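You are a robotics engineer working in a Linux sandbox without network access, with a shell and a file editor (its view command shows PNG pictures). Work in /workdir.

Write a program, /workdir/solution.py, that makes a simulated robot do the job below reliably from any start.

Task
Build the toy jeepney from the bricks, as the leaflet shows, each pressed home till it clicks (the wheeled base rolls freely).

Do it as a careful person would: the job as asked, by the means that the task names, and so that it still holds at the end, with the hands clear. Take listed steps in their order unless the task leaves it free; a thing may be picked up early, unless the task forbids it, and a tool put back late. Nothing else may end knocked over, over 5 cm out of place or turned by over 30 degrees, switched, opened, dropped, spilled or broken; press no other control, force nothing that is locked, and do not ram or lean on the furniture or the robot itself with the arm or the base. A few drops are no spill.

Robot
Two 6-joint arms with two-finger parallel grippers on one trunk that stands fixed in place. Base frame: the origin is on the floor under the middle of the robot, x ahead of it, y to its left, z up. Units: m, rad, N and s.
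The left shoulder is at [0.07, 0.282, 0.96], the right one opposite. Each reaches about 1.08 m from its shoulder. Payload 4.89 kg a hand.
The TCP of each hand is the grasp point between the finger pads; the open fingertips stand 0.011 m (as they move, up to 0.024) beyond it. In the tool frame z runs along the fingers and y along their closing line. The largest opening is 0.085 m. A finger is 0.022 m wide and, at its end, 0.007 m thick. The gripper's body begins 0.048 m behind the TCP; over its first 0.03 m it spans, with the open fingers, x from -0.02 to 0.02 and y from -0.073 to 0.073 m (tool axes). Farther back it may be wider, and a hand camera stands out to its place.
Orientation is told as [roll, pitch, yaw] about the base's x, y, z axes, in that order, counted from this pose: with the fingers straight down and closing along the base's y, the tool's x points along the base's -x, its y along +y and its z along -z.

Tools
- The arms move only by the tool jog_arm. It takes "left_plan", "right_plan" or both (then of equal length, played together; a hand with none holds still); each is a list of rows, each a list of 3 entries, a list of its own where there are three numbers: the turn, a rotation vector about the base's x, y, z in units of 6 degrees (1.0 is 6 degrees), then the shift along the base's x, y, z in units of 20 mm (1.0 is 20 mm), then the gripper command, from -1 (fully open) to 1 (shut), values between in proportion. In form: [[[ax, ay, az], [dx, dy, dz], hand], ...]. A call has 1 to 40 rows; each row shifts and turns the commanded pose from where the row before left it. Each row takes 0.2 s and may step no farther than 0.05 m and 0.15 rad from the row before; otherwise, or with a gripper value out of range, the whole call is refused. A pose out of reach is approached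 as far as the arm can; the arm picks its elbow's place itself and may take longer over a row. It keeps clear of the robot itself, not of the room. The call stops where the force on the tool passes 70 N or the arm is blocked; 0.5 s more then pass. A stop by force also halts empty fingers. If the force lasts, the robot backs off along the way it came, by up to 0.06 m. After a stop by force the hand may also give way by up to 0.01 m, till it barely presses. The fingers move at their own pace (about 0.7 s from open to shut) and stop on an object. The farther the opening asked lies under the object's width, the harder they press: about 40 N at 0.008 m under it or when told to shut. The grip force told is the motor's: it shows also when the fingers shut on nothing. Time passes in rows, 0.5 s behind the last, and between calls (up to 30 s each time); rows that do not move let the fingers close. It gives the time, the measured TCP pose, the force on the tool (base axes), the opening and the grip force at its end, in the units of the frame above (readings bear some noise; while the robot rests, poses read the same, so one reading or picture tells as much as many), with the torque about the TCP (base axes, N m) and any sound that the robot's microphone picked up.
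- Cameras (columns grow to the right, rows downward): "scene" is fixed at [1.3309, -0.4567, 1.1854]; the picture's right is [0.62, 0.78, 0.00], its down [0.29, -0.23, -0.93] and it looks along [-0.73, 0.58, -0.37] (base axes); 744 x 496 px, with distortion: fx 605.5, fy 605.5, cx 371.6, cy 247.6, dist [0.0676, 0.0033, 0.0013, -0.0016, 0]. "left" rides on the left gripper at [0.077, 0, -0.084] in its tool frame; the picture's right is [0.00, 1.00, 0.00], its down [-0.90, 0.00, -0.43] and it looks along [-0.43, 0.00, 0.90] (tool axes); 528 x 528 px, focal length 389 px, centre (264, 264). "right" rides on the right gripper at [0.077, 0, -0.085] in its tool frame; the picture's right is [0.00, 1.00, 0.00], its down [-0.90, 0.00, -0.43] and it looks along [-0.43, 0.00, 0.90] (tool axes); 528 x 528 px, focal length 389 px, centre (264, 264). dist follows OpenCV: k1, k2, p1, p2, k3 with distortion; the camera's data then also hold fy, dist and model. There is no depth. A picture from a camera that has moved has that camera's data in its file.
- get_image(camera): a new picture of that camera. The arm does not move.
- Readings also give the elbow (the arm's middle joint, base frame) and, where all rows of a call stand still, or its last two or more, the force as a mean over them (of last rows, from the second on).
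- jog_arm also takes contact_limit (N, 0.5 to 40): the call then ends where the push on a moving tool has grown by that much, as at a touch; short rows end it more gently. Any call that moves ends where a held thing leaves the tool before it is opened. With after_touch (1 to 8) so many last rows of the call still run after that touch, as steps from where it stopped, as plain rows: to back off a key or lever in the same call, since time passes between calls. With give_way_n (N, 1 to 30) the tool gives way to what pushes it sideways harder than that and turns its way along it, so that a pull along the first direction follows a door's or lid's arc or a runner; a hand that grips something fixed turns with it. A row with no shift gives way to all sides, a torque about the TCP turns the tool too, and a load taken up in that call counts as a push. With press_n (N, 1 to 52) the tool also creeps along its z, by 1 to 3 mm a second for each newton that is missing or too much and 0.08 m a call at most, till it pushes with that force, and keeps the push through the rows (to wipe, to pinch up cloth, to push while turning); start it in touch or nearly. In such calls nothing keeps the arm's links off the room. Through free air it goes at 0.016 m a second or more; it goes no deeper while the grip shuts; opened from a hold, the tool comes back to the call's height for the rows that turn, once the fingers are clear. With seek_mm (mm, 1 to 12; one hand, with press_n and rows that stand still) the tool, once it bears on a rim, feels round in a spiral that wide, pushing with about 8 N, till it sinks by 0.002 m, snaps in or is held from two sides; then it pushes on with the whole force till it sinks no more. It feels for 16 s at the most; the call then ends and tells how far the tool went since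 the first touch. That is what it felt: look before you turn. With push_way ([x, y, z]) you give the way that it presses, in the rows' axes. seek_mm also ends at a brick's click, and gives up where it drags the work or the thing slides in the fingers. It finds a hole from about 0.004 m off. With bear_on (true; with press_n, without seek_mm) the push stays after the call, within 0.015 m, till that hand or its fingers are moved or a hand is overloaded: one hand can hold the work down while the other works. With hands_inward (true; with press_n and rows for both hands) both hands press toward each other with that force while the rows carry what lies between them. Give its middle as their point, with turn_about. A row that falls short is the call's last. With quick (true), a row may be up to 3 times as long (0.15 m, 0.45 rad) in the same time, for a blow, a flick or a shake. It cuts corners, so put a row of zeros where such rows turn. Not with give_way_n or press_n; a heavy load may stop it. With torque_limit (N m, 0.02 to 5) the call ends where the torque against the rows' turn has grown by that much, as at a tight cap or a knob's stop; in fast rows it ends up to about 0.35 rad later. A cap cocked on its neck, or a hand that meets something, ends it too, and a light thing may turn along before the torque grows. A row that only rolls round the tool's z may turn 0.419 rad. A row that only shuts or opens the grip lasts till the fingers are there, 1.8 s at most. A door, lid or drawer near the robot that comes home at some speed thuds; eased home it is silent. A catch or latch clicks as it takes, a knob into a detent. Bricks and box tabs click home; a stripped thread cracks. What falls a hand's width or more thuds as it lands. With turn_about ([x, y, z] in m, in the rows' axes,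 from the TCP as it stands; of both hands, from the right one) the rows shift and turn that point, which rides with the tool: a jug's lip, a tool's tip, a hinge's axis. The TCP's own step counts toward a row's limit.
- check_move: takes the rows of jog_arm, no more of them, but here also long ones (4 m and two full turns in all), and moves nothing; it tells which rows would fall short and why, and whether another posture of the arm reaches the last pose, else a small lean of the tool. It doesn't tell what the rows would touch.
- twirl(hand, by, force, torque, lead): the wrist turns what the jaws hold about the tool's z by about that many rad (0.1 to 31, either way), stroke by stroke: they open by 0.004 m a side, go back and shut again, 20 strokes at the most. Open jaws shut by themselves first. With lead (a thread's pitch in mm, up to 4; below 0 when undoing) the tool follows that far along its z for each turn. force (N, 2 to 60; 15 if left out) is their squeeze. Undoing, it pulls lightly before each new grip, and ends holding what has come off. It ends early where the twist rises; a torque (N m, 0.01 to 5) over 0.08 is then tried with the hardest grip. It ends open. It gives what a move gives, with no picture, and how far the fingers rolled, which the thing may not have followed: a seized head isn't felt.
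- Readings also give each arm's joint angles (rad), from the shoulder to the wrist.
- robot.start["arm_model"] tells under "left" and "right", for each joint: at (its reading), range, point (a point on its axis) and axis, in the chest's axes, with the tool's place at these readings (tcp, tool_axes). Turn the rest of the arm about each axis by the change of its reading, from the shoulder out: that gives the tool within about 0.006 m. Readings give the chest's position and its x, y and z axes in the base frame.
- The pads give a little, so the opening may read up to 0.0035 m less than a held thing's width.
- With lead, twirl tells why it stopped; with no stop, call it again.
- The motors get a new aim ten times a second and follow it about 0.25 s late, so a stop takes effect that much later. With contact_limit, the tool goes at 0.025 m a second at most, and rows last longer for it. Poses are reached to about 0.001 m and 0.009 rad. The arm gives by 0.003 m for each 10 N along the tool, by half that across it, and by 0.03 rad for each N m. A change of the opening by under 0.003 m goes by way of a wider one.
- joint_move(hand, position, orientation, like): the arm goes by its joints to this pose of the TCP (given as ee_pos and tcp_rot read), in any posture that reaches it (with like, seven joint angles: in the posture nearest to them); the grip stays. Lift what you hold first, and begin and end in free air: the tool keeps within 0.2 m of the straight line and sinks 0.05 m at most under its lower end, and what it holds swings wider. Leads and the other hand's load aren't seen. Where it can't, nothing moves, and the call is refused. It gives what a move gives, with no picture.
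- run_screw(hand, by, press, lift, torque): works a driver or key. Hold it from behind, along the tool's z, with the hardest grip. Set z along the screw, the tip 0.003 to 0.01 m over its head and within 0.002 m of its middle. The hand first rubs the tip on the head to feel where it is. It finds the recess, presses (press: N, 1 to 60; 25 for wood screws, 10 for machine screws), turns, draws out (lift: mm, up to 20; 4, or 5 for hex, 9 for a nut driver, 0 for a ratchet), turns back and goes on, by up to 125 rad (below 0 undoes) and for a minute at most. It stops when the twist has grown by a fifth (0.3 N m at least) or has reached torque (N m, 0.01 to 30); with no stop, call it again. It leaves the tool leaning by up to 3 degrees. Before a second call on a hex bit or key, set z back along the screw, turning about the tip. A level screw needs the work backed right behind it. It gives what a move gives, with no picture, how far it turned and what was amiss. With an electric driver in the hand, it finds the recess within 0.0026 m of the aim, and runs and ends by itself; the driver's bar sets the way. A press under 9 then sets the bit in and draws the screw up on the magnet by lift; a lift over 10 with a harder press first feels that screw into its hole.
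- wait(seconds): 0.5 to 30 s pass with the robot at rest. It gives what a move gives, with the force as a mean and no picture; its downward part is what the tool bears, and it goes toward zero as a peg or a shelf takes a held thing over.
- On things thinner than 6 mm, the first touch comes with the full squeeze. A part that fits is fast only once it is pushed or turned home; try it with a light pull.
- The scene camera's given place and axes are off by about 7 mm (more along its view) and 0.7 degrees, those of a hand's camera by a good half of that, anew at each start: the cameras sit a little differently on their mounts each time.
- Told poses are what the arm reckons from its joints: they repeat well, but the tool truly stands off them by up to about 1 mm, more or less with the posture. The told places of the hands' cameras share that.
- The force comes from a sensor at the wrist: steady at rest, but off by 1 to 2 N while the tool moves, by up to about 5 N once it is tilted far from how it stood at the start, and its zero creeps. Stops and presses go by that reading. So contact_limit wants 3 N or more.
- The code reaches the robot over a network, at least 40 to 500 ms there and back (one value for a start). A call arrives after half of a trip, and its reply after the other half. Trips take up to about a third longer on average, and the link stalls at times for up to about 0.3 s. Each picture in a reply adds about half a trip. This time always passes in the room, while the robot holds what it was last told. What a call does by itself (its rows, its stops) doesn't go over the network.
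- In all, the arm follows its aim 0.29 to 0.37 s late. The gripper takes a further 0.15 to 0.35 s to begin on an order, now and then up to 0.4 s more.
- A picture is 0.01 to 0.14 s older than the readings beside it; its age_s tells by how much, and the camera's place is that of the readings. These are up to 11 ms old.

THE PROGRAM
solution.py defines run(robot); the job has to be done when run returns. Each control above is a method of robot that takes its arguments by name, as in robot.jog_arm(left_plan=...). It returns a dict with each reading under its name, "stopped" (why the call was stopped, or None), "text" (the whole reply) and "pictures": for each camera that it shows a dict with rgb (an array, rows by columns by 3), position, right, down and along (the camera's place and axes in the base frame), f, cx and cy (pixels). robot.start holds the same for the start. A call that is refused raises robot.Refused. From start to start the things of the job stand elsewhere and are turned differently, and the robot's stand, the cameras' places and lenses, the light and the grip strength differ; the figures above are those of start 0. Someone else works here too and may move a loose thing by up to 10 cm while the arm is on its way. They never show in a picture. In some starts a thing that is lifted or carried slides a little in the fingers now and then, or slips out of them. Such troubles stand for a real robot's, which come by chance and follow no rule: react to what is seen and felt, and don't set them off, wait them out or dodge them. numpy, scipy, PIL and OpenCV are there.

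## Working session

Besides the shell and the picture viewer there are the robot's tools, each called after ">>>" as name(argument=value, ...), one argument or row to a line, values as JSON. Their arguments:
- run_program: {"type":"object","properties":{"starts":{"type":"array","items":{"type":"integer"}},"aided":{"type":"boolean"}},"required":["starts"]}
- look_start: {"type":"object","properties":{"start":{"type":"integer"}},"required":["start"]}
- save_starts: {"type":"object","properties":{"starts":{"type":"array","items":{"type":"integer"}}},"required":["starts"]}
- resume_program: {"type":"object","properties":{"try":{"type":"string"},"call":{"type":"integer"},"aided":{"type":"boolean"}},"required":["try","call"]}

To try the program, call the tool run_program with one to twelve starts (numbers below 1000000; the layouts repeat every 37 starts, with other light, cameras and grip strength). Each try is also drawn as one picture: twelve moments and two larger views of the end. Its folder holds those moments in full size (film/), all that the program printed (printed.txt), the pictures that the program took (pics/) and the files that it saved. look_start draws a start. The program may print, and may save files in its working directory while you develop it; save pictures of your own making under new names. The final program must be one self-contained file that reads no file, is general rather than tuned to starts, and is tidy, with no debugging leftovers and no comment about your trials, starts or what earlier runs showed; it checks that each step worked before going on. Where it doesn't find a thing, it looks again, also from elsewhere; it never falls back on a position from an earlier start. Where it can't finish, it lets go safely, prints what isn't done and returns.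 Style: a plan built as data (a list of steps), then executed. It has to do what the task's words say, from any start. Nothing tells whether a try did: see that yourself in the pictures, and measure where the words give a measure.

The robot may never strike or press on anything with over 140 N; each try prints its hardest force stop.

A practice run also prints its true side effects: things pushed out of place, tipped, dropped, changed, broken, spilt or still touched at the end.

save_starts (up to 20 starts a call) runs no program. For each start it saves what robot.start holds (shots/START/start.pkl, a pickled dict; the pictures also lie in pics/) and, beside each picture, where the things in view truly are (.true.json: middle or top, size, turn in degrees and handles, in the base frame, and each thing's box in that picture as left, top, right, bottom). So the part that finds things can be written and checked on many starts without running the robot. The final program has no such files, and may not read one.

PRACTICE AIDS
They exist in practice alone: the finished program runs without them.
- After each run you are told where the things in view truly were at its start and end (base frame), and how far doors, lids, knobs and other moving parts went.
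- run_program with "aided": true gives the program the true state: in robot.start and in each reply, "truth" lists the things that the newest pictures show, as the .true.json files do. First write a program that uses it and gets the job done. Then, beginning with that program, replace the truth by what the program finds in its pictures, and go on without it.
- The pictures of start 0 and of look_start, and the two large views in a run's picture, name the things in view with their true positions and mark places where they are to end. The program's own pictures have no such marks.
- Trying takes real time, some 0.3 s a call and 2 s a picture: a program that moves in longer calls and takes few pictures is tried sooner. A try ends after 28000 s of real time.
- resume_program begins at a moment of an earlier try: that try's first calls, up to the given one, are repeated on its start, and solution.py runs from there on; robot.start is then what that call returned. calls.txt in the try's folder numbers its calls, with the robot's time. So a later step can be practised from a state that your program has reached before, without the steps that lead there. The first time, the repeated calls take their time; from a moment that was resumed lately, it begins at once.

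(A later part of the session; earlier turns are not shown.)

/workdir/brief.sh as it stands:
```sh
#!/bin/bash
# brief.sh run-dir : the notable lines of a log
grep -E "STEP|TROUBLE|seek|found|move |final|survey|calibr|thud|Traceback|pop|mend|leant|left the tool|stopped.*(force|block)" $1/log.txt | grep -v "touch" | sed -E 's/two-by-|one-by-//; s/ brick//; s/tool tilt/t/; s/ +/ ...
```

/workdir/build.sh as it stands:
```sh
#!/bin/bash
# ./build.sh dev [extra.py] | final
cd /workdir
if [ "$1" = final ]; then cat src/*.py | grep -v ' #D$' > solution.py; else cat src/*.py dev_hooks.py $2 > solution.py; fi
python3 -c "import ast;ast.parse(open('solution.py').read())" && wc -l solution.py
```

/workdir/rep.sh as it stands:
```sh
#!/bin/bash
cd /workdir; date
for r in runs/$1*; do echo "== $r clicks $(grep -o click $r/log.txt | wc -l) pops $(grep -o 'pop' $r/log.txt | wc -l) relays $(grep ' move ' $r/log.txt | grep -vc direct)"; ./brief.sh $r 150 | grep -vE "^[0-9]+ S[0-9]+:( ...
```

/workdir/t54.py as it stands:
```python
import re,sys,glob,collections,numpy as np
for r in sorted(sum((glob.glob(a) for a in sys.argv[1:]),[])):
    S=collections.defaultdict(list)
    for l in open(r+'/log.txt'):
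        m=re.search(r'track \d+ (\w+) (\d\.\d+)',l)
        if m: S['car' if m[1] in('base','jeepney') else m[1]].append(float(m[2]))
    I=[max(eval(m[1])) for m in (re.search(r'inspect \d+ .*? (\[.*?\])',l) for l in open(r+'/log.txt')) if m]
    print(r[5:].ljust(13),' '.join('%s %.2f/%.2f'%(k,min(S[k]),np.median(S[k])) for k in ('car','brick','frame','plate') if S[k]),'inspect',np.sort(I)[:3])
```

```bash
cd /workdir && ./rep.sh 034
```

```text
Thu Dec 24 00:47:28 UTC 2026
== runs/034_start114 clicks 14 pops 0 relays 5
     95 found [('white window frame', 0.84, [0.304, -0.059, 0.739]), ('white window frame', 0.91, [0.607, 0.073, 0.761])]
     456 > stopped in row 9 (right hand): the held thing left the tool; the commanded pose is now the measured one w 0.0
     456 TROUBLE the green two slipped
     472 seek green two [0.4 0.2 0.8]
     487 found [('green two', 1.78, [0.398, 0.165, 0.738])] [l]
     871 > stopped in row 4 (left hand): the held thing left the tool; the commanded pose is now the measured one w 0.0
     871 TROUBLE the yellow six plate slipped
     881 seek yellow six plate [ 0.7 -0.1 0.8]
     904 found [('yellow six plate', 1.78, [0.693, -0.096, 0.736])]
== runs/034_start115 clicks 14 pops 0 relays 2
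     92 found [('white window frame', 0.87, [0.484, 0.412, 0.739])]
     121 survey 14 bodies; min score 1.35 [array([ 5.3, -1.4, 1.3, 0.6, 0. , 0.4]), array([ 1.7, 0.1, -7.6, -0.1, 0.1, -0.1])]
     593 seek white window frame None
     623 found [('white window frame', 0.75, [0.308, -0.08, 0.739]), ('white window frame', 1.23, [0.498, 0.437, 0.728]), ('white window frame', 0.98, [0.
     1047 TROUBLE the red two does not go onto its studs [r]
== runs/034_start125 clicks 14 pops 0 relays 4
     134 TROUBLE the red four is no longer where it was
     155 seek red four [0.9 0. 0.7]
     168 found [('red four', 1.74, [0.931, 0.012, 0.738])]
== runs/034_start127 clicks 14 pops 0 relays 2
     112 found [('yellow six plate', 1.25, [0.368, 0.104, 0.723]), ('white window frame', 0.99, [0.766, -0.062, 0.748]), ('white window frame', 0.77, [0.4
== runs/034_start130 clicks 14 pops 0 relays 5
     108 found [('white window frame', 1.33, [0.446, 0.195, 0.743])]
== runs/034_start131 clicks 14 pops 0 relays 1
034_start114  car 0.75/0.81 brick 0.68/0.80 frame 0.66/0.75 plate 0.74/0.81 inspect [0.85 1.49 1.51]
034_start115  car 0.72/0.77 brick 0.66/0.74 frame 0.59/0.69 plate 0.77/0.78 inspect [0.6  0.87 0.98]
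034_start125  car 0.70/0.75 brick 0.08/0.75 frame 0.56/0.66 plate 0.73/0.78 inspect [0.74 1.54 1.59]
034_start127  car 0.65/0.71 brick 0.60/0.71 frame 0.49/0.61 plate 0.66/0.72 inspect [0.62 1.51 1.52]
034_start130  car 0.64/0.71 brick 0.53/0.75 frame 0.53/0.67 plate 0.69/0.73 inspect [1.29 1.42 1.5 ]
034_start131  car 0.68/0.77 brick 0.62/0.78 frame 0.60/0.71 plate 0.73/0.76 inspect [1.53 1.54 1.55]
```

View /workdir/runs/034_start114/film.png

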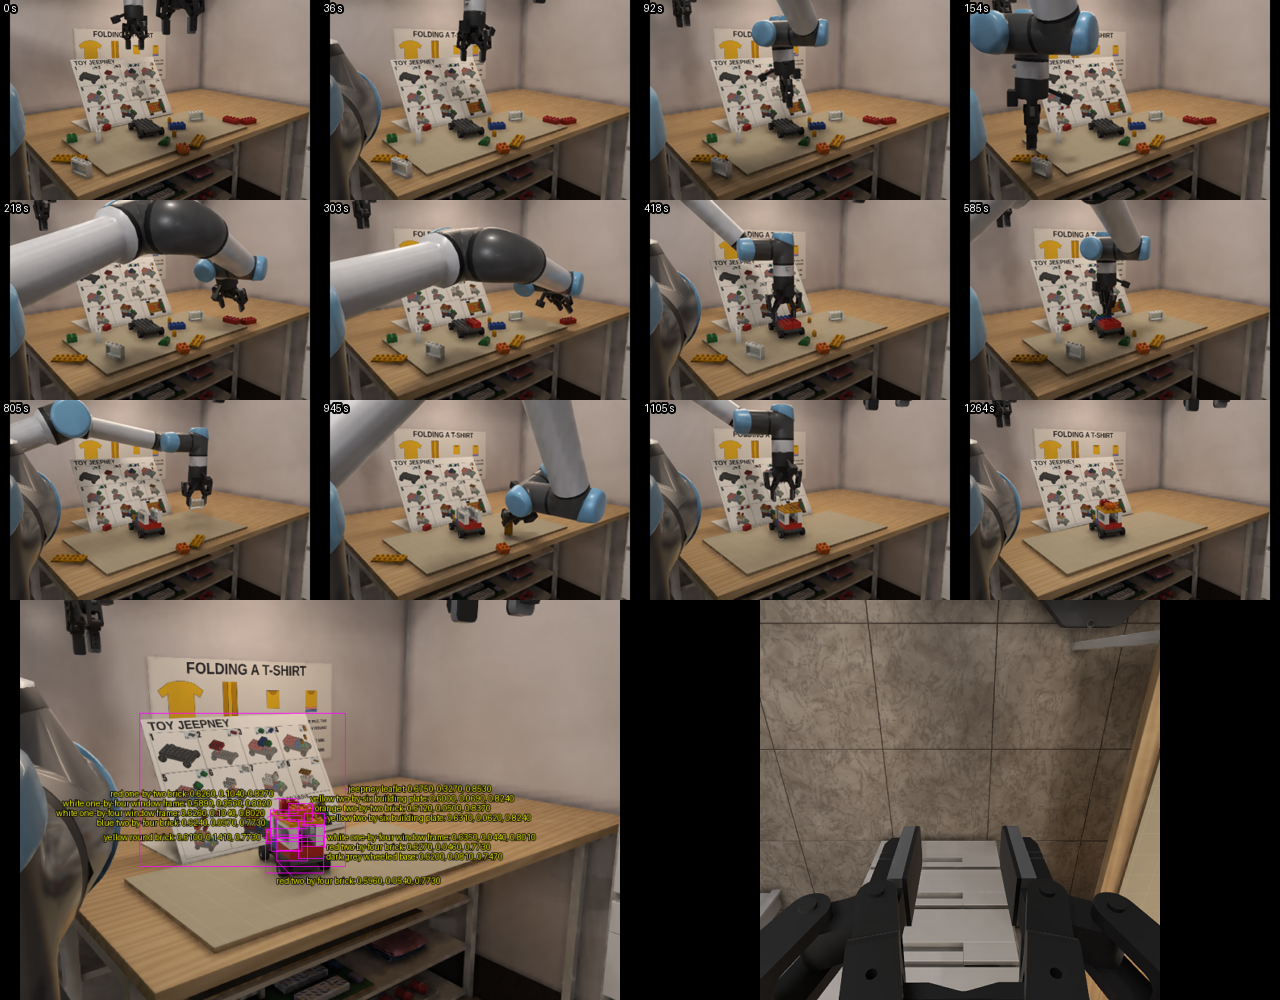

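```bash
cd /workdir && ./build.sh final && python3 lint.py; awk 'length>120' solution.py; sed -n 1,520p solution.py
```

```text
2142 solution.py
undefined set()
"""Builds the toy jeepney from the loose bricks, in the order of the leaflet.

The hand cameras find every part by fitting a model of its edges to the
pictures.  Each part is gripped, measured again in the hand, set on its studs
and pressed until it clicks.  All lengths are in metres, all poses are 4x4
matrices in the robot's base frame.
"""
import collections
import contextlib
import functools
import itertools
from dataclasses import dataclass, field

import cv2
import numpy as np
from scipy import ndimage
from scipy.spatial import ConvexHull
from scipy.spatial.transform import Rotation

TABLE_Z = 0.720
MAT_SIZE = np.array([0.62, 0.32, 0.009])
MAT_Z = TABLE_Z + MAT_SIZE[2]
PITCH = 0.016
BRICK_H = 0.0192
PLATE_H = 0.0064
STUD_H = 0.004
DECK_H = 0.032
X_AXIS, Y_AXIS, Z_AXIS = np.eye(3)


class Trouble(Exception):
    """A step did not work out as it was planned."""


class DeadEnd(Trouble):
    """Trouble that trying again seldom cures."""


# ---------------------------------------------------------------- geometry

def unit(v):
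    return v / np.maximum(np.linalg.norm(v, axis=-1, keepdims=True), 1e-12)


def pose(position=(0, 0, 0), rotvec=(0, 0, 0)):
    T = np.eye(4)
    T[:3, :3] = Rotation.from_rotvec(rotvec).as_matrix()
    T[:3, 3] = position
    return T


def flat(x, y, z=0.0, yaw=0.0):
    return pose((x, y, z), (0, 0, yaw))


def inverse(T):
    out = np.eye(4)
    out[:3, :3] = T[:3, :3].T
    out[:3, 3] = -T[:3, :3].T @ T[:3, 3]
    return out


def apply(T, points):
    return np.asarray(points) @ T[:3, :3].T + T[:3, 3]


def shifted(T, shift):
    out = T.copy()
    out[:3, 3] += shift
    return out


def turned(T, rotvec):
    """T turned about its own origin, by a rotation given in the outer frame."""
    out = T.copy()
    out[:3, :3] = Rotation.from_rotvec(rotvec).as_matrix() @ T[:3, :3]
    return out


def rotvec_of(R):
    return Rotation.from_matrix(R[:3, :3]).as_rotvec()


def turn_between(a, b):
    """The shortest rotation vector that takes direction a to direction b."""
    axis = np.cross(a, b)
    return unit(axis) * np.arctan2(np.linalg.norm(axis), np.dot(a, b))


def separation(a, b):
    """The distance and the angle between two poses."""
    return np.linalg.norm(a[:3, 3] - b[:3, 3]), np.linalg.norm(rotvec_of(a @ inverse(b)))


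def wrap(angle):
    return (angle + np.pi) % (2 * np.pi) - np.pi


def yaw_of(T):
    return np.arctan2(T[1, 0], T[0, 0])


def tilt_of(T):
    return np.arccos(np.clip(T[2, 2], -1, 1))


def lean_of(T):
    """The rotation vector that makes the steepest of T's axes upright."""
    up = T[:3, np.abs(T[2, :3]).argmax()]
    return turn_between(up * np.sign(up[2]), Z_AXIS)


def levelled(T):
    return turned(T, lean_of(T))


def box_distance(points, T, half):
    """Signed distance of points from the box with middle T and these half sizes."""
    q = np.abs((points - T[:3, 3]) @ T[:3, :3]) - half
    return np.linalg.norm(np.maximum(q, 0), axis=-1) + np.minimum(q.max(axis=-1), 0)


# ---------------------------------------------------------------- shapes of the parts

STUD_R, STUD_HOLE_R = 0.0046, 0.00285
PLAY, BEVEL = 0.0005, 0.0001


def corners_of(low, high):
    return np.array(list(itertools.product(*zip(low, high))), float)


def hull_of(points):
    return points[ConvexHull(points).vertices]


def circle(centre, axis, radius, count):
    """Points on a circle and the directions in which it runs there."""
    u = unit(np.cross(axis, X_AXIS if abs(axis[0]) < 0.9 else Y_AXIS))
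    v = np.cross(axis, u)
    angle = (np.arange(count)[:, None] + 0.5) * 2 * np.pi / count
    return centre + radius * (np.cos(angle) * u + np.sin(angle) * v), np.cos(angle) * v - np.sin(angle) * u


class Shape:
    """A rigid thing as convex solids and points on its edges; the origin is under its middle."""

    def __init__(self, name="", colour="", size=(0, 0, 0), turns=2):
        self.name, self.colour, self.size, self.turns = name, colour, np.array(size, float), turns
        self.hulls, self.cylinders, self.boxes = [], [], []
        self.members = [(self, np.eye(4))]
        self.planes = np.zeros((0, 10, 4))
        self.points, self.tangents, self.fine = np.zeros((0, 3)), np.zeros((0, 3)), np.zeros(0, bool)

    def add_edge(self, points, tangents, fine=False):
        self.points = np.vstack([self.points, points])
        self.tangents = np.vstack([self.tangents, np.broadcast_to(tangents, points.shape)])
        self.fine = np.append(self.fine, np.broadcast_to(fine, len(points)))

    def add_line(self, a, b, fine=False):
        a, b = np.array(a), np.array(b)
        count = max(2, int(np.linalg.norm(b - a) / 0.002))
        self.add_edge(a + (np.arange(count)[:, None] + 0.5) / count * (b - a), unit(b - a), fine)

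    def add_loop(self, corners, fine=False):
        for a, b in zip(corners, np.roll(corners, -1, axis=0)):
            self.add_line(a, b, fine)

    def add_solid(self, corners, hiding_corners=None):
        faces = np.unique(ConvexHull(corners if hiding_corners is None else hiding_corners).equations.round(7), axis=0)
        self.planes = np.vstack([self.planes, faces[np.arange(10) % len(faces)][None]])
        self.hulls.append(corners)

    def add_prism(self, profile, half_width):
        """A convex outline of (x, z) corners, drawn out along y."""
        corners = np.array([(x, y, z) for y in (-half_width, half_width) for x, z in profile])
        ends = np.split(corners - BEVEL * np.sign(corners - corners.mean(axis=0)), 2)
        for end in ends:
            self.add_loop(end)
        for a, b in zip(*ends):
            self.add_line(a, b)
        self.add_solid(corners)

    def add_box(self, half_x, half_y, bottom, top):
        self.add_prism([(-half_x, bottom), (half_x, bottom), (half_x, top), (-half_x, top)], half_y)

    def add_cylinder(self, a, b, radius, fine=False):
        a, b = np.array(a), np.array(b)
        axis = unit(b - a)
        for end in (a, b):
            self.add_edge(*circle(end, axis, radius, max(12, int(radius / 0.0003))), fine)
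        self.add_solid(*(np.vstack([circle(end, axis, radius, n)[0] for end in (a, b)]) for n in (20, 8)))
        if not fine:
            self.cylinders.append((a, b, radius))

    def add_studs(self, columns, rows, z, shift=0.0):
        for i, j in itertools.product(range(columns), range(rows)):
            foot = np.array([(i - (columns - 1) / 2) * PITCH + shift, (j - (rows - 1) / 2) * PITCH, z])
            self.add_cylinder(foot, foot + STUD_H * Z_AXIS, STUD_R, fine=True)
            self.add_edge(*circle(foot + STUD_H * Z_AXIS, Z_AXIS, STUD_HOLE_R, 10), fine=True)
        if columns * rows > 4:
            self.hulls[-columns * rows:] = [hull_of(np.vstack(self.hulls[-columns * rows:]))]
        half = np.array([columns - 1, rows - 1]) * PITCH / 2 + STUD_R
        self.add_bulk((shift - half[0], -half[1], z), (shift + half[0], half[1], z + STUD_H))

    def add_bulk(self, low, high):
        """A box that the hands have to keep clear of."""
        self.boxes.append((pose(np.add(low, high) / 2), np.subtract(high, low) / 2))

    def add_shape(self, other, T):
        self.add_edge(apply(T, other.points), other.tangents @ T[:3, :3].T, other.fine)
        self.hulls += [apply(T, corners) for corners in other.hulls]
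        self.planes = np.vstack([self.planes, other.planes @ inverse(T)])
        self.cylinders += [(apply(T, a), apply(T, b), radius) for a, b, radius in other.cylinders]
        self.boxes += [(T @ middle, half) for middle, half in other.boxes]

    def edges_from(self, eye):
        """All edge points, with the sides of the cylinders as they are seen from eye."""
        points, tangents, fine = [self.points], [self.tangents], [self.fine]
        for a, b, radius in self.cylinders:
            axis = unit(b - a)
            toward = eye - a - axis * ((eye - a) @ axis)
            lean = min(radius / max(np.linalg.norm(toward), 1e-6), 1)
            for side in (1, -1):
                out = lean * unit(toward) + side * np.sqrt(1 - lean ** 2) * np.cross(axis, unit(toward))
                points.append(a + radius * out + np.linspace(0.1, 0.9, 9)[:, None] * (b - a))
                tangents.append(np.tile(axis, (9, 1)))
                fine.append(np.zeros(9, bool))
        return np.vstack(points), np.vstack(tangents), np.concatenate(fine)

    @property
    def middle(self):
        return np.array([0, 0, self.size[2] / 2])

    def corners(self):
        return hull_of(np.vstack(self.hulls))


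def blank(name, colour, columns, rows, height, turns):
    shape = Shape(name, colour, (columns * PITCH - PLAY, rows * PITCH - PLAY, height), turns)
    shape.add_bulk((*-shape.size[:2] / 2, 0), (*shape.size[:2] / 2, height))
    return shape


def brick(name, colour, columns, rows, height=BRICK_H):
    shape = blank(name, colour, columns, rows, height, 4 if columns == rows else 2)
    shape.add_box(*shape.size[:2] / 2, 0, height)
    shape.add_studs(columns, rows, height)
    return shape


def round_brick():
    shape = blank("yellow round brick", "yellow", 1, 1, BRICK_H, 12)
    shape.add_cylinder((0, 0, 0), (0, 0, BRICK_H), 0.0076)
    shape.add_studs(1, 1, BRICK_H)
    return shape


def sloped_brick():
    shape = blank("green sloped brick", "green", 2, 2, BRICK_H, 1)
    half = shape.size[0] / 2
    shape.add_prism([(-half, 0), (half, 0), (half, 0.0066), (0, BRICK_H), (-half, BRICK_H)], half)
    shape.add_studs(1, 2, BRICK_H, shift=-PITCH / 2)
    return shape


def window_frame():
    shape = brick("white window frame", "white", 4, 1, 2 * BRICK_H)
    x, low, high = 0.027, 0.006, 0.032
    for y in (-shape.size[1] / 2, shape.size[1] / 2):
        shape.add_loop([(-x, y, low), (x, y, low), (x, y, high), (-x, y, high)], fine=True)
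    return shape


def wheeled_base():
    shape = Shape("wheeled base", "dark", (8 * PITCH - PLAY, 4 * PITCH - PLAY, DECK_H))
    shape.add_box(*shape.size[:2] / 2, 0.0224, DECK_H)
    shape.add_bulk((-0.064, -0.032, 0.006), (0.064, 0.032, DECK_H))
    shape.add_studs(8, 4, DECK_H)
    for x, side in itertools.product((-0.049, 0.049), (-1, 1)):
        shape.add_cylinder((x, side * 0.034, 0.014), (x, side * 0.046, 0.014), 0.014)
        shape.add_bulk((x - 0.014, side * 0.04 - 0.006, 0), (x + 0.014, side * 0.04 + 0.006, 0.028))
    return shape


BASE = wheeled_base()
WHEELS = corners_of((-0.049, -0.046, 0), (0.049, 0.046, 0))
RED_LONG = brick("red two-by-four brick", "red", 4, 2)
BLUE_LONG = brick("blue two-by-four brick", "blue", 4, 2)
GREEN_SQUARE = brick("green two-by-two brick", "green", 2, 2)
ORANGE_SQUARE = brick("orange two-by-two brick", "orange", 2, 2)
RED_SHORT = brick("red one-by-two brick", "red", 2, 1)
PLATE = brick("yellow two-by-six plate", "yellow", 6, 2, PLATE_H)
ROUND, SLOPE, WINDOW = round_brick(), sloped_brick(), window_frame()
SHAPES = [RED_LONG, RED_SHORT, BLUE_LONG, GREEN_SQUARE, SLOPE, ORANGE_SQUARE, PLATE, ROUND, BASE, WINDOW]


@dataclass(eq=False)
class Body:
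    """A shape at the place where it is believed to be."""
    shape: Shape
    pose: np.ndarray
    score: float = 0.0

    @property
    def middle(self):
        return apply(self.pose, self.shape.middle)

    @property
    def members(self):
        return [Body(shape, self.pose @ T) for shape, T in self.shape.members]

    @property
    def boxes(self):
        return [(self.pose @ middle, half) for middle, half in self.shape.boxes]


# ---------------------------------------------------------------- colours

# Where each colour lies in the plane of (log red/green, log blue/green), the mat being at (0, 0).
# Shade leaves these ratios alone; gloss draws them toward grey along the given line.
COLOUR_LINES = {
    "ground": [(0.0, 0.0), (0.09, -0.09), (0.12, -0.19)],
    "grey": [(-0.06, 0.10), (-0.11, 0.21)],
    "red": [(0.35, 0.08), (1.0, 0.02), (2.5, -0.05)],
    "orange": [(0.33, -0.11), (0.50, -0.33), (0.62, -0.80), (0.70, -2.5)],
    "yellow": [(0.17, -0.33), (0.24, -0.70), (0.28, -2.5)],
    "green": [(-0.30, -0.04), (-0.70, -0.33), (-2.5, -0.80)],
    "blue": [(-0.12, 0.42), (-0.30, 0.68), (-0.80, 0.92), (-2.5, 1.1)],
}
# How well a grey pixel's lightness (log, against the mat) suits white and dark plastic.
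GREY_LIGHTNESS = {"white": ((-0.9, -0.6, -0.2, 0.05), (-1, 0.25, 0.35, 1)),
                  "dark": ((-0.6, -0.3, 0.1, 0.3), (1, 0.6, 0.3, -1))}
COLOUR_STEP, COLOUR_RANGE = 0.01, 2.5


def colour_tables():
    """For each colour, a table from 1 (clearly this colour) to -1 (clearly another)."""
    cells, distance = round(2 * COLOUR_RANGE / COLOUR_STEP), {}
    for name, line in COLOUR_LINES.items():
        image = np.ones((cells, cells), np.uint8)
        cv2.polylines(image, [np.round(np.add(line, COLOUR_RANGE) / COLOUR_STEP).astype(np.int32)], False, 0)
        distance[name] = ndimage.distance_transform_edt(image).astype(np.float32) * COLOUR_STEP
    return {name: np.clip((np.min([d for other, d in distance.items() if other != name], axis=0) - own) / 0.07, -1, 1)
            for name, own in distance.items()}


COLOUR_TABLES = colour_tables()


# ---------------------------------------------------------------- pictures

def camera_pose(picture):
    return np.vstack([np.column_stack([picture[key] for key in ("right", "down", "along", "position")]), [0, 0, 0, 1]])


class View:
    """One picture of a hand's camera, with the place it was taken from."""

    def __init__(self, hand, picture):
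        self.hand, self.opening, self.tool = hand, hand.width, hand.pose
        self.told = self.tool @ hand.told_mount
        self.focal = picture["f"]
        self.middle = np.array([picture["cx"], picture["cy"]]) - 0.5
        self.smooth = cv2.GaussianBlur(picture["rgb"].astype(np.float32), (0, 0), 0.7)
        self.log = np.log(self.smooth + 6)
        self.maps = {}

    @property
    def camera(self):
        return self.told @ self.hand.mount

    def project(self, points):
        local = apply(inverse(self.camera), points)
        return local[..., :2] / np.maximum(local[..., 2:], 1e-3) * self.focal + self.middle

    def on_level(self, z):
        """For each pixel, the point where its line of sight comes down to this height."""
        rows, columns = np.indices(self.log.shape[:2])
        rays = np.dstack([columns - self.middle[0], rows - self.middle[1], np.full(rows.shape, self.focal)])
        eye, rays = self.camera[:3, 3], rays @ self.camera[:3, :3].T
        return eye + rays * (z - eye[2]) / np.minimum(rays[..., 2:], -1e-3)

    def shows(self, body, margin=20):
        return np.abs(self.project(body.middle) - self.middle).max() < self.middle[0] + margin

    def is_close(self, body):
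        return np.linalg.norm(body.middle - self.camera[:3, 3]) < 0.27

    def may_hide(self, other, body):
        sight = [b.middle - self.camera[:3, 3] for b in (other, body)]
        radii = [np.linalg.norm(b.shape.size) / 2 + 0.01 for b in (other, body)]
        spread = np.sum(radii / np.linalg.norm(sight, axis=1))
        return other is not body and np.linalg.norm(unit(sight[0]) - unit(sight[1])) < spread

    def outline(self, corner_sets):
        """Mask of the pixels covered by convex bodies, each given by its corners."""
        mask = np.zeros(self.log.shape[:2], np.uint8)
        for corners in corner_sets:
            pixels = np.clip(self.project(corners), -4000, 4000)
            cv2.fillConvexPoly(mask, cv2.convexHull(np.round(pixels * 8).astype(np.int32)), 1, shift=3)
        return mask

    @property
    def free(self):
        """Mask of the pixels that the hand's own fingers leave free."""
        key = ("free", self.hand.mount.tobytes())
        if key not in self.maps:
            margin = self.hand.doubt
            boxes = finger_boxes(self.opening) + [((-0.015, -0.075, -0.08), (0.015, 0.075, -0.050))]
            corners = [apply(self.tool, box_surface(np.subtract(low, margin), np.add(high, margin), 1))
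                       for low, high in boxes]
            self.maps[key] = 1 - self.outline(corners)
        return self.maps[key]

    def between_fingers(self, points):
        """Which points lie between the fingers, and so in front of their pads in the picture."""
        local = apply(inverse(self.tool), points)
        return (np.abs(local[:, 1]) < self.opening / 2 + 0.0015) & (local[:, 2] < tip_length(self.opening) + 0.018)

    def colour(self, name):
        """How clearly each pixel is of the named colour, or of one of several, from 1 to -1."""
        if " " in name:
            return np.max([self.colour(one) for one in name.split()], axis=0)
        if name not in self.maps:
            relative = self.log - self.hand.mat_colour
            if name in COLOUR_TABLES:
                cells = (relative[..., ::2] - relative[..., 1:2] + COLOUR_RANGE) / COLOUR_STEP
                image = cv2.remap(COLOUR_TABLES[name], cells.astype(np.float32), None, cv2.INTER_LINEAR,
                                  borderMode=cv2.BORDER_REPLICATE)
                if name != "grey":
                    stud_gap = np.ones((int(0.005 * self.focal / max(self.told[2, 3] - MAT_Z, 0.12)) * 2 + 1,) * 2)
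                    image = np.maximum(image, cv2.morphologyEx(image, cv2.MORPH_CLOSE, stud_gap).clip(None, 0.2))
                self.maps[name] = image
            else:
                likely = np.interp(relative.mean(axis=2), *GREY_LIGHTNESS[name])
                self.maps[name] = np.minimum(self.colour("grey"), likely).astype(np.float32)
        return self.maps[name]

    def lookup(self, image, pixels):
        """The values of an image at the nearest pixels, and which of these can be seen."""
        u, v = np.moveaxis(np.round(pixels).astype(int), -1, 0)
        rows, columns = image.shape[:2]
        inside = (u >= 0) & (u < columns) & (v >= 0) & (v < rows)
        u, v = np.clip(u, 0, columns - 1), np.clip(v, 0, rows - 1)
        return image[v, u], inside & (self.free[v, u] > 0)


# ---------------------------------------------------------------- fitting shapes to pictures

MOUNT_SPREADS = np.array([0.005, 0.005, 0.005, 0.01, 0.01, 0.01])


def hidden_by(planes, points, eye):
    """Which points have one of the convex solids between them and eye."""
    hidden = np.zeros(len(points), bool)
    at_eye = planes[..., :3] @ eye + planes[..., 3] + 0.0002
    for faces, far in zip(planes, at_eye):
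        near = points @ faces[:, :3].T + faces[:, 3] + 0.0002
        crossing = near / np.where(near == far, 1e-12, near - far)
        enter = np.where(near > 0, np.where(far < 0, crossing, 2), 0).max(axis=1)
        leave = np.where((near <= 0) & (far > 0), crossing, 1).min(axis=1)
        hidden |= enter < leave
    return hidden


class Sighting:
    """The edge points of a body that one view shows, and where the picture has them."""

    def __init__(self, body, view, hiders=(), fine=True):
        self.body, self.view = body, view
        eye = apply(inverse(body.pose), view.camera[:3, 3])
        points, tangents, is_fine = body.shape.edges_from(eye)
        self.scale = view.focal / np.linalg.norm(eye - body.shape.middle)
        world = apply(body.pose, points)
        pixels = view.project(world)
        keep = view.lookup(view.free, pixels)[1] | view.between_fingers(world)
        keep &= (pixels.min(axis=1) > 3) & (pixels.max(axis=1) < len(view.free) - 4)
        if not fine:
            keep &= ~is_fine
        keep[keep] = ~hidden_by(body.shape.planes, points[keep], eye)
        for other in hiders:
            if keep.any() and view.may_hide(other, body):
                local = inverse(other.pose)
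                keep[keep] = ~hidden_by(other.shape.planes, apply(local, world[keep]),
                                        apply(local, view.camera[:3, 3]))
        self.points, self.tangents, self.fine = points[keep], tangents[keep], is_fine[keep]

    def place(self):
        world = apply(self.body.pose, self.points)
        self.pixels = self.view.project(world)
        along = unit(self.view.project(world + 1e-4 * self.tangents @ self.body.pose[:3, :3].T) - self.pixels)
        self.normals = np.c_[along[:, 1], -along[:, 0]]

    def keep(self, which):
        self.points, self.tangents, self.fine = self.points[which], self.tangents[which], self.fine[which]
        self.place()

    def profile(self, image, offsets):
        """The image across each edge point, averaged a little along the edge."""
        along = np.c_[-self.normals[:, 1], self.normals[:, 0]]
        where = self.pixels[:, None] + offsets[:, None] * self.normals[:, None]
        return sum(cv2.remap(image, (where + k * along[:, None]).astype(np.float32), None, cv2.INTER_LINEAR,
                             borderMode=cv2.BORDER_REPLICATE) for k in (-1, 0, 1)) / 3

    def pick(self, response, offsets, reach):
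        """Takes the best peak of each row as the place of that edge point."""
        peak = np.zeros_like(response, bool)
        peak[:, 1:-1] = (response[:, 1:-1] >= response[:, :-2]) & (response[:, 1:-1] > response[:, 2:])
        merit = peak * response * np.exp(-0.5 * (offsets / reach) ** 2)
        best, row = np.clip(merit.argmax(axis=1), 1, len(offsets) - 2), np.arange(len(response))
        left, top, right = (response[row, best + k] for k in (-1, 0, 1))
        shift = np.clip(0.5 * (left - right) / np.minimum(left - 2 * top + right, -1e-9), -1, 1)
        self.offsets = offsets[best] + shift * (offsets[1] - offsets[0])
        self.targets = self.pixels + self.offsets[:, None] * self.normals
        self.weights = np.where(merit.max(axis=1) > 0, np.clip(top, 0, 1), 0)

    def match_outline(self, reach):
        """Matches the body's outline with the border of its colour."""
```

```bash
cd /workdir && sleep 3; sed -n 521,1010p solution.py
```

```text
        self.place()
        if len(self.points):
            mask = self.view.outline([apply(self.body.pose, corners) for corners in self.body.shape.hulls])
            before, after = self.profile(mask.astype(np.float32), np.array([-2.0, 2.0])).T
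            on_outline = np.abs(before - after) > 0.6
            self.keep(on_outline)
            self.normals *= np.sign(before - after)[on_outline, None]
        if not len(self.points):
            return False
        width = int(np.clip(0.003 * self.scale, 3, 8))
        offsets = np.arange(-round(1.5 * reach) - width, round(1.5 * reach) + width + 1.0)
        colour = self.profile(self.view.colour(self.body.shape.colour), offsets)
        step = ndimage.correlate1d(colour, np.r_[np.ones(width), 0, -np.ones(width)] / (2 * width), axis=1)
        self.pick(step[:, width:-width], offsets[width:-width], reach)
        return True

    def match_edges(self, reach):
        """Matches each edge point with the nearest strong change of colour."""
        self.place()
        if not len(self.points):
            return False
        offsets = np.arange(-np.ceil(2 * reach) - 1, np.ceil(2 * reach) + 1.1, 0.5)
        colours = self.profile(self.view.smooth, offsets)
        change = np.linalg.norm(colours[:, 2:] - colours[:, :-2], axis=2)
        contrast = change / (0.12 * np.linalg.norm(colours, axis=2).mean(axis=1, keepdims=True) + 6)
        self.pick(contrast, offsets[1:-1], reach)
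        return True

    def equations(self, tolerance):
        """Weighted misfits in pixels, and their slopes for a move of the body and of the camera."""
        camera, world = self.view.camera, apply(self.body.pose, self.points)
        local = apply(inverse(camera), world)
        misfit = np.sum((self.targets - self.view.project(world)) * self.normals, axis=1)
        slope = np.c_[self.normals, -np.sum(self.normals * local[:, :2], axis=1) / local[:, 2]]
        slope *= self.view.focal / local[:, 2:]
        outer = slope @ camera[:3, :3].T
        weight = np.sqrt(self.weights / (1 + (misfit / tolerance) ** 2) ** 2)[:, None] / (3 * tolerance)
        return (weight[:, 0] * misfit, weight * np.c_[outer, np.cross(world - self.body.middle, outer)],
                -weight * np.c_[slope, np.cross(local, slope)])


@dataclass
class Belief:
    """What is known of a body's pose beforehand: spreads of shift and turn along the axes of frame."""
    pose: np.ndarray
    spreads: tuple
    frame: np.ndarray = field(default_factory=lambda: np.eye(4))

    def equations(self, body):
        axes = np.kron(np.eye(2), self.frame[:3, :3].T) / np.array(self.spreads)[:, None]
        gap = np.r_[apply(self.pose, body.shape.middle) - body.middle, rotvec_of(self.pose @ inverse(body.pose))]
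        return axes @ gap, axes


def nudge(body, twist):
    middle = body.middle
    body.pose = turned(body.pose, twist[3:])
    body.pose = shifted(body.pose, middle + twist[:3] - body.middle)


def fit(beliefs, views, stages, hiders=(), hands=()):
    """Moves bodies, and the camera mounts of hands, till the bodies lie on the pictures.

    beliefs maps each body to its Belief; a stage is ("outline" or "edges", reach in metres).
    """
    slot = {thing: np.arange(6) + 6 * k for k, thing in enumerate([*beliefs, *hands])}
    for how, reach in stages:
        sightings = []
        for body, view in itertools.product(beliefs, views):
            if view.shows(body):
                seen = Sighting(body, view, hiders, fine=how == "edges" and view.is_close(body))
                pixels = max(reach * seen.scale, 1.0)
                if seen.match_outline(pixels) if how == "outline" else seen.match_edges(pixels):
                    sightings.append((seen, pixels))
        for share in (0.8, 0.5, 0.35):
            terms = [(slot[body], *belief.equations(body)) for body, belief in beliefs.items()]
            terms += [(slot[hand], -np.r_[hand.mount[:3, 3], rotvec_of(hand.mount)] / MOUNT_SPREADS,
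                       np.diag(1 / MOUNT_SPREADS)) for hand in hands]
            for seen, pixels in sightings:
                misfit, by_body, by_mount = seen.equations(share * pixels)
                if seen.view.hand in hands:
                    terms.append((np.r_[slot[seen.body], slot[seen.view.hand]], misfit, np.c_[by_body, by_mount]))
                else:
                    terms.append((slot[seen.body], misfit, by_body))
            stiffness, pull = np.zeros((6 * len(slot),) * 2), np.zeros(6 * len(slot))
            for where, misfit, slopes in terms:
                stiffness[np.ix_(where, where)] += slopes.T @ slopes
                pull[where] += slopes.T @ misfit
            step = np.linalg.solve(stiffness, pull)
            for body in beliefs:
                nudge(body, step[slot[body]])
            for hand in hands:
                hand.mount = hand.mount @ pose(*step[slot[hand]].reshape(2, 3))


# ---------------------------------------------------------------- mat and leaflet

LEAFLET_WIDTH, LEAFLET_LENGTH, LEAFLET_LEAN = 0.42, 0.305, np.radians(30)
LEAFLET_FACE = pose(rotvec=(np.pi / 2 - LEAFLET_LEAN, 0, 0))


def rectangle_rim(half_x, half_y, inset, count=14):
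    """Points along a rectangle's four sides, set in from them by inset."""
    t = np.linspace(-0.9, 0.9, count)
    one, zero = np.ones(count), np.zeros(count)
    sides = [np.c_[t * half_x, s * (half_y - inset) * one, zero] for s in (1, -1)]
    return np.vstack(sides + [np.c_[s * (half_x - inset) * one, t * half_y, zero] for s in (1, -1)])


def best_outline(views, feature, rim, centre, spans, steps):
    """The (x, y, yaw) near centre where feature is higher just inside the rim than just outside."""
    centre, spans, steps = (np.array(a, float) for a in (centre, spans, steps))
    images = [feature(view) for view in views]
    for _ in range(3):
        axes = [c + np.arange(-span, span + 1e-9, step) for c, span, step in zip(centre, spans, steps)]
        shifts = np.stack(np.meshgrid(axes[0], axes[1], [0.0]), -1).reshape(-1, 1, 3)
        best = (-np.inf, None)
        for yaw in axes[2]:
            inner, outer = (apply(flat(0, 0, TABLE_Z, yaw), rim(s * max(0.7 * steps[0], 0.003))) + shifts
                            for s in (1, -1))
            total, count = 0, 0
            for view, image in zip(views, images):
                (a, seen_a), (b, seen_b) = (view.lookup(image, view.project(p)) for p in (inner, outer))
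                total = total + np.clip(a - b, -0.3, 1) * (seen_a & seen_b)
                count = count + (seen_a & seen_b)
            scores = (total / (count + 0.5)).mean(axis=1)
            if scores.max() > best[0]:
                best = (scores.max(), np.append(shifts[scores.argmax(), 0, :2], yaw))
        centre, spans, steps = best[1], 1.5 * steps, steps / 2.5
    return best[0], flat(centre[0], centre[1], TABLE_Z, centre[2])


def find_mat(views):
    """The beige mat is less red than the wood all round it."""
    def rim(inset):
        return rectangle_rim(*MAT_SIZE[:2] / 2, inset) + [0, 0, MAT_SIZE[2]]

    def paleness(view):
        return cv2.blur(view.log[..., 1] - view.log[..., 0], (3, 3)) / 0.12

    return best_outline(views, paleness, rim, (0.70, 0.05, 0), (0.24, 0.32, np.pi / 2), (0.016, 0.016, 0.06))


def colour_of_mat(views, mat):
    grid = np.stack(np.meshgrid(np.linspace(-0.29, 0.29, 40), np.linspace(-0.14, 0.14, 20), [MAT_SIZE[2]]), -1)
    samples = [view.lookup(view.log, view.project(apply(mat, grid))) for view in views]
    return np.median(np.vstack([colours[seen] for colours, seen in samples]), axis=0)


def find_leaflet(views, mat):
    """The leaflet leans back from one long side of the mat; its pose is that of its lower edge."""
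    def rim(inset):
        points = rectangle_rim(LEAFLET_WIDTH / 2, LEAFLET_LENGTH / 2, inset)
        return apply(LEAFLET_FACE, points + [0, LEAFLET_LENGTH / 2, 0])

    def whiteness(view):
        return cv2.blur(view.log[..., 2] - view.log[..., 0], (3, 3)) / 0.35

    sides = [mat @ flat(0, 0, 0, turn) @ flat(0, MAT_SIZE[1] / 2 + 0.03) for turn in (0, np.pi)]
    return max((best_outline(views, whiteness, rim, (*T[:2, 3], yaw_of(T)), (0.14, 0.14, 0.15), (0.014, 0.014, 0.05))
                for T in sides), key=lambda found: found[0])


# ---------------------------------------------------------------- arms

DOWN = pose(rotvec=(0, np.pi, 0))
UPPER_ARM, FOREARM, WRIST_SIDE, WRIST_LINK, HAND_LENGTH = 0.425, 0.392, 0.134, 0.100, 0.242
MAX_OPENING = 0.085
MAX_STRETCH, MAX_ROLL = 0.811, 3.03
# The crossbeam, the mast and the parked left arm, as (middle, half sizes).
ROBOT_BOXES = (((0.05, 0, 0.77), (0.11, 0.52, 0.035)), ((0.02, 0, 1.2), (0.04, 0.04, 0.5)),
               ((0.01, 0.38, 1.15), (0.15, 0.18, 0.35)), ((0.2, 0.46, 1.37), (0.2, 0.13, 0.08)),
               ((0.38, 0.45, 1.27), (0.09, 0.085, 0.17)))


def hand_down(position, yaw=0.0):
    return flat(*position, yaw) @ DOWN


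def tip_length(opening):
    """How far the fingertips stand beyond the TCP: they swing forward as they close."""
    return np.sqrt(0.0575 ** 2 - (opening / 2 - 0.0055) ** 2) - 0.033


def finger_boxes(opening):
    """The fingers as boxes (low corner, high corner) in the tool frame."""
    tip, boxes = tip_length(opening), []
    for width, thick, near, far in ((0.011, 0.007, 0.0, 0.007), (0.011, 0.0135, 0.006, 0.038),
                                    (0.015, 0.030, 0.038, 0.058)):
        for side in (1, -1):
            y = sorted((side * opening / 2, side * (opening / 2 + thick)))
            boxes.append(((-width, y[0], tip - far), (width, y[1], tip - near)))
    return boxes


BODY_BOXES = [((-0.020, -0.073, -0.093), (0.020, 0.073, -0.046)),
              ((-0.058, -0.038, -0.130), (0.040, 0.038, -0.082)),
              ((0.040, -0.020, -0.122), (0.103, 0.020, -0.080))]


def box_surface(low, high, spacing):
    axes = [np.linspace(a, b, int(np.ceil((b - a) / spacing)) + 1) for a, b in zip(low, high)]
    grid = np.stack(np.meshgrid(*axes), -1).reshape(-1, 3)
    return grid[(np.isclose(grid, low) | np.isclose(grid, high)).any(axis=1)]


BODY_POINTS = np.vstack([box_surface(*box, 0.02) for box in BODY_BOXES])


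@functools.lru_cache(256)
def finger_points(opening):
    return np.vstack([box_surface(*box, spacing) for box, spacing in
                      zip(finger_boxes(opening), (0.004, 0.004, 0.007, 0.007, 0.011, 0.011))])


class Kinematics:
    """Closed-form posture of one arm (elbow up) for a pose of its tool."""

    def __init__(self, start, side):
        self.sign = 1 if side == "left" else -1
        self.origin = np.add(start["chest position"], start["arm_model"][side]["point"][0])
        self.robot_boxes = [(pose(np.multiply(middle, (1, -self.sign, 1))), np.array(half))
                            for middle, half in ROBOT_BOXES]

    def solve(self, T):
        """Whether T is reached, the arm's stretch, the wrist's roll, and balls round the links."""
        z = T[:3, 2]
        wrist = T[:3, 3] - HAND_LENGTH * z - self.origin
        radius = max(np.hypot(*wrist[:2]), WRIST_SIDE + 1e-6)
        heading = np.arctan2(wrist[1], wrist[0]) + self.sign * np.arcsin(WRIST_SIDE / radius)
        out = np.array([np.cos(heading), np.sin(heading), 0])
        across = np.array([-out[1], out[0], 0])
        link = unit(np.cross(z, across))
        knuckle = wrist - WRIST_LINK * link
        reach, height = knuckle @ out, knuckle[2]
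        stretch = np.hypot(reach, height)
        roll = np.arctan2(link @ T[:3, 1], -link @ T[:3, 0])
        reached = 0.30 < stretch < MAX_STRETCH and abs(z @ across) < 0.9 and abs(roll) < MAX_ROLL
        lift = np.arccos(np.clip((UPPER_ARM ** 2 + stretch ** 2 - FOREARM ** 2)
                                 / (2 * UPPER_ARM * stretch), -1, 1)) + np.arctan2(height, reach)
        elbow = UPPER_ARM * (np.cos(lift) * out + [0, 0, np.sin(lift)])
        forearm_end = reach * out + [0, 0, height]
        links = ((elbow, forearm_end, 0.055), (forearm_end, knuckle, 0.065), (knuckle, wrist, 0.062),
                 (wrist, wrist + 0.12 * z, 0.046))
        balls = np.array([[*(self.origin + a + t * (b - a)), r]
                          for a, b, r in links for t in np.linspace(0.2, 1, 5)])
        return reached, stretch, roll, balls

    def path(self, a, b, step=0.04, turn=0.13):
        """Poses on the straight line from a to b; the wrist rolls the way its range allows."""
        roll_a, roll_b = self.solve(a)[2], self.solve(b)[2]
        swing = turn_between(a[:3, 2], b[:3, 2])
        count = max(1, int(np.ceil(np.linalg.norm(b[:3, 3] - a[:3, 3]) / step)))
        while True:
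            poses = [a]
            for t in np.arange(1, count) / count:
                T = shifted(turned(a, t * swing), t * (b[:3, 3] - a[:3, 3]))
                roll = wrap(roll_a + t * (roll_b - roll_a) - self.solve(T)[2])
                poses.append(T @ pose(rotvec=(0, 0, roll)))
            poses.append(b)
            widest = max(np.linalg.norm(rotvec_of(q @ p.T)) for p, q in itertools.pairwise(
                T[:3, :3] for T in poses))
            if widest <= turn or count > 200:
                return poses[1:]
            count = max(count + 1, int(count * widest / turn))


class Ears:
    """Counts the parts that sit fast: each clicks as it goes home, and pops if it comes loose again."""

    def __init__(self):
        self.count = 0

    def listen(self, reply):
        for line in reply.get("text", "").splitlines():
            if line.startswith("heard"):
                self.count += line.count("click") - line.count("pop")
        return reply


class Hand:
    """One arm with its gripper and camera; keeps track of the pose it was last told."""

    def __init__(self, robot, side, ears):
        self.robot, self.side, self.ears = robot, side, ears
        self.arm = Kinematics(robot.start, side)
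        self.reading = robot.start
        self.aim = self.pose
        self.opening = MAX_OPENING
        self.told_mount = inverse(self.pose) @ camera_pose(robot.start["pictures"][side])
        self.mount = np.eye(4)
        self.doubt = 0.005
        self.mat_colour = None
        self.held = self.hold = self.held_width = None

    def read(self, name):
        return np.array(self.reading[f"{self.side}_{name}"], float)

    @property
    def pose(self):
        T = pose(self.read("ee_pos"))
        T[:3, :3] = Rotation.from_euler("xyz", self.read("tcp_rot")).as_matrix()
        return T @ DOWN

    @property
    def width(self):
        return float(self.read("gripper_width"))

    @property
    def force(self):
        has_mean = f"{self.side}_mean force" in self.reading
        return self.read("mean force" if has_mean else "ft_force")

    @property
    def load(self):
        """Points on the held body, in the tool frame."""
        return apply(self.hold, self.held.shape.points[::3]) if self.held else np.zeros((0, 3))

    def follow(self, poses, opening=None, **options):
        """Takes the tool through the poses, one a row; returns why it stopped short, or None."""
        if opening is not None:
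            self.opening = float(np.clip(opening, 0, MAX_OPENING))
        grip = 1 - 2 * self.opening / MAX_OPENING
        for first in range(0, len(poses), 40):
            chain = [self.aim] + list(poses[first:first + 40])
            rows = [[(rotvec_of(b @ inverse(a)) / np.radians(6)).tolist(),
                     ((b[:3, 3] - a[:3, 3]) / 0.02).tolist(), grip] for a, b in itertools.pairwise(chain)]
            try:
                self.reading = self.ears.listen(self.robot.jog_arm(**{f"{self.side}_plan": rows}, **options))
            except self.robot.Refused as refusal:
                raise Trouble(f"a move was refused ({refusal})") from refusal
            stopped = self.reading["stopped"]
            self.aim = self.pose if stopped else chain[-1]
            if self.held and (self.width < self.held_width - 0.004 or "left the tool" in (stopped or "")):
                raise Trouble(f"the {self.held.shape.name} slipped")
            if stopped:
                return stopped
        shift, turn = separation(self.aim, self.pose)
        if shift > 0.002 or turn > 0.015 or "press_n" in options:
            self.aim = self.pose
        else:
            self.aim = shifted(self.aim, 0.4 * (self.pose - self.aim)[:3, 3])
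        return None

    def line(self, T, step=0.04, **options):
        return self.follow(self.arm.path(self.aim, T, step) + [T], **options)

    def line_up(self, T, point):
        """Brings this point of the tool over where it is at T; the joints stick, so that may take some nudges."""
        self.line(T)
        for tolerance in np.linspace(0.00028, 0.0005, 7):
            gap = (apply(T, point) - apply(self.pose, point)) * [1, 1, 0]
            if np.linalg.norm(gap) < tolerance:
                break
            self.follow([shifted(self.aim, 0.7 * gap)])

    def rise(self, height, step=0.02, **options):
        return self.line(shifted(self.aim, height * Z_AXIS), step, **options)

    def rest(self, rows=1, **options):
        return self.follow([self.aim] * rows, **options)

    def picture(self):
        return View(self, self.ears.listen(self.robot.get_image(camera=self.side))["pictures"][self.side])


# ---------------------------------------------------------------- free space

CAMERA_ON_TOOL = np.array([[0, -0.903, -0.430, 0.077], [1, 0, 0, 0], [0, -0.430, 0.903, -0.0835], [0, 0, 0, 1]])
# In the mat's axes: the table's corner; and as (middle, half sizes) the drawers, what is on them, wall and shelf.
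TABLE_CORNER = (-0.40, -0.193)
FURNITURE = (((0.73, -0.595, -0.11), (0.3, 0.3, 0.3)), ((0.73, -0.66, 0.15), (0.3, 0.3, 0.3)),
             ((0, 0.79, 0.5), (1.5, 0.2, 1.0)), ((0.1, 0.52, 0.935), (0.9, 0.2, 0.2)))
# The ways tried for a move: at what height (0: straight), and how far drawn back from the leaflet.
DETOURS = ((0, 0), (0.80, 0), (0.83, 0), (0.86, 0), (0.89, 0), (0.92, 0), (0.92, 0.3), (1.0, 0.6), (1.1, 0.6))


def times_in(record, hand, T):
    """How often a list of (hand, tool pose) has this hand at about this pose."""
    return sum(who is hand and np.less(separation(T, other), (0.03, 0.1)).all() for who, other in record)


class Room:
    """What the hands have to keep clear of: table, mat, leaflet, the furniture nearby and the bodies on the table."""

    def __init__(self, mat, leaflet):
        self.mat, self.leaflet = mat, leaflet
        self.mat_box = (mat @ pose((0, 0, MAT_SIZE[2] / 2)), MAT_SIZE / 2)
        self.leaflet_box = (leaflet @ LEAFLET_FACE @ pose((0, LEAFLET_LENGTH / 2 - 0.05, -0.1)),
                            np.array([LEAFLET_WIDTH / 2, LEAFLET_LENGTH / 2 + 0.05, 0.1]))
        self.leaflet_corners = apply(leaflet @ LEAFLET_FACE, corners_of(
            (-LEAFLET_WIDTH / 2 - 0.01, -0.008, -0.005), (LEAFLET_WIDTH / 2 + 0.01, LEAFLET_LENGTH + 0.01, 0.005)))
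        self.furniture = [self.leaflet_box] + [(mat @ pose(middle), np.array(half)) for middle, half in FURNITURE]
        self.bodies = []
        self.barred, self.mishaps = [], []

    @contextlib.contextmanager
    def supposing(self, gone, added=()):
        """Lets the room be without some of its bodies, and with others, for a while."""
        bodies = self.bodies
        self.bodies = [body for body in bodies if body not in gone] + list(added)
        try:
            yield
        finally:
            self.bodies = bodies

    def mat_margin(self, points):
        """How far inside the mat's outline the points lie."""
        return (MAT_SIZE[:2] / 2 - np.abs(apply(inverse(self.mat), points)[..., :2])).min(axis=-1)

    def table_margin(self, points):
        """How far inside the two edges of the table that the mat lies at the points are."""
        return (apply(inverse(self.mat), points)[..., :2] - TABLE_CORNER).min(axis=-1)

    def backdrop(self, view):
        """Mask of the pixels that show the leaflet or lie beyond the table, where much is white or grey."""
        if "beyond" not in view.maps:
            view.maps["beyond"] = self.table_margin(view.on_level(TABLE_Z)) < 0.003
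        return view.maps["beyond"] | (view.outline([self.leaflet_corners]) > 0)

    def ground(self, point):
        return MAT_Z if self.mat_margin(point) > 0 else TABLE_Z

    def floors(self, point):
        """The planes that a part at this point may rest on; at the mat's edge it may lean outward."""
        floors = [pose((*point[:2], self.ground(point)))]
        if abs(self.mat_margin(point)) < 0.022:
            inward = unit(self.mat_margin(point + 0.001 * np.eye(3)) - self.mat_margin(point))
            floors.append(pose((*point[:2], (MAT_Z + TABLE_Z) / 2), 0.3 * np.cross(inward, Z_AXIS)))
        return floors

    def misfit(self, body):
        """How far the body floats over the ground or is sunk into it."""
        corners = apply(body.pose, body.shape.corners)
        least, most = ((corners[:, 2] - np.where(self.mat_margin(corners) > edge, MAT_Z, TABLE_Z)).min()
                       for edge in (-0.005, 0.005))
        return max(least, -most, 0)

    def may_hold_part(self, point):
        """Whether the point lies near the mat, over the table and not in or behind the leaflet."""
        return (self.mat_margin(point) > -0.16 and self.table_margin(point) > -0.02
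                and box_distance(point, *self.leaflet_box) > 0.004)

    def ground_gap(self, points):
        return min(points[:, 2].min() - TABLE_Z, box_distance(points, *self.mat_box).min())

    def body_gap(self, points, ignore=()):
        gap, low, high = 1.0, points.min(axis=0) - 0.03, points.max(axis=0) + 0.03
        for body in self.bodies:
            radius = np.linalg.norm(body.shape.size) / 2 + 0.01
            if body not in ignore and np.all((body.middle > low - radius) & (body.middle < high + radius)):
                near = points[np.linalg.norm(points - body.middle, axis=1) < radius + 0.03]
                if len(near):
                    gap = min(gap, *(box_distance(near, *box).min() for box in body.boxes))
        return min(gap, 0.03)

    def arm_fits(self, hand, T, margin=0.0):
        """Whether the arm reaches T with its links and the gripper's body in the clear."""
        reached, _, _, balls = hand.arm.solve(T)
        centres, radii = balls[:, :3], balls[:, 3] + margin
        if not reached or (centres[:, 2] - radii).min() < MAT_Z + 0.008 or times_in(self.barred, hand, T):
            return False
        low, housing = (centres[:, 2] - radii).min(), apply(T, BODY_POINTS)
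        boxes = [box for body in self.bodies if 2 * body.middle[2] - TABLE_Z + 0.02 > low for box in body.boxes]
        if any((box_distance(centres, *box) - radii).min() < 0.008
               for box in self.furniture + hand.arm.robot_boxes + boxes):
            return False
        return min(self.gap(housing), box_distance(housing, *hand.arm.robot_boxes[0]).min()) > 0.005 + margin

    def gap(self, points):
        """The least distance of the points from anything."""
        return min(self.ground_gap(points), self.body_gap(points),
                   *(box_distance(points, *box).min() - 0.005 for box in self.furniture))

    def passable(self, hand, poses, points, gap=0.012):
        return all(self.arm_fits(hand, T) and self.gap(apply(T, points)) > gap for T in poses)

    def route(self, hand, start, goal, points, step=0.04):
        """Poses from start to goal that keep the arm and these points of the tool clear, or None."""
        refuge = apply(self.leaflet, (0, -0.2, 0))
        for height, retreat in DETOURS:
            stops = [start]
            for T in (start, goal) if height else ():
                home = hand.arm.origin + 0.6 * unit(refuge - hand.arm.origin)
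                shift = retreat * (home - T[:3, 3]) * [1, 1, 0] + max(height - T[2, 3], 0) * Z_AXIS
                if np.linalg.norm(shift) > 0.005:
                    stops.append(shifted(T, shift))
            legs = list(itertools.pairwise(stops + [goal]))
            least = min(0.012, *(self.gap(apply(T, points)) - 0.001 for T in (start, goal)))
            if all(self.passable(hand, hand.arm.path(a, b, 0.015, 0.15), points, least) for a, b in legs):
```

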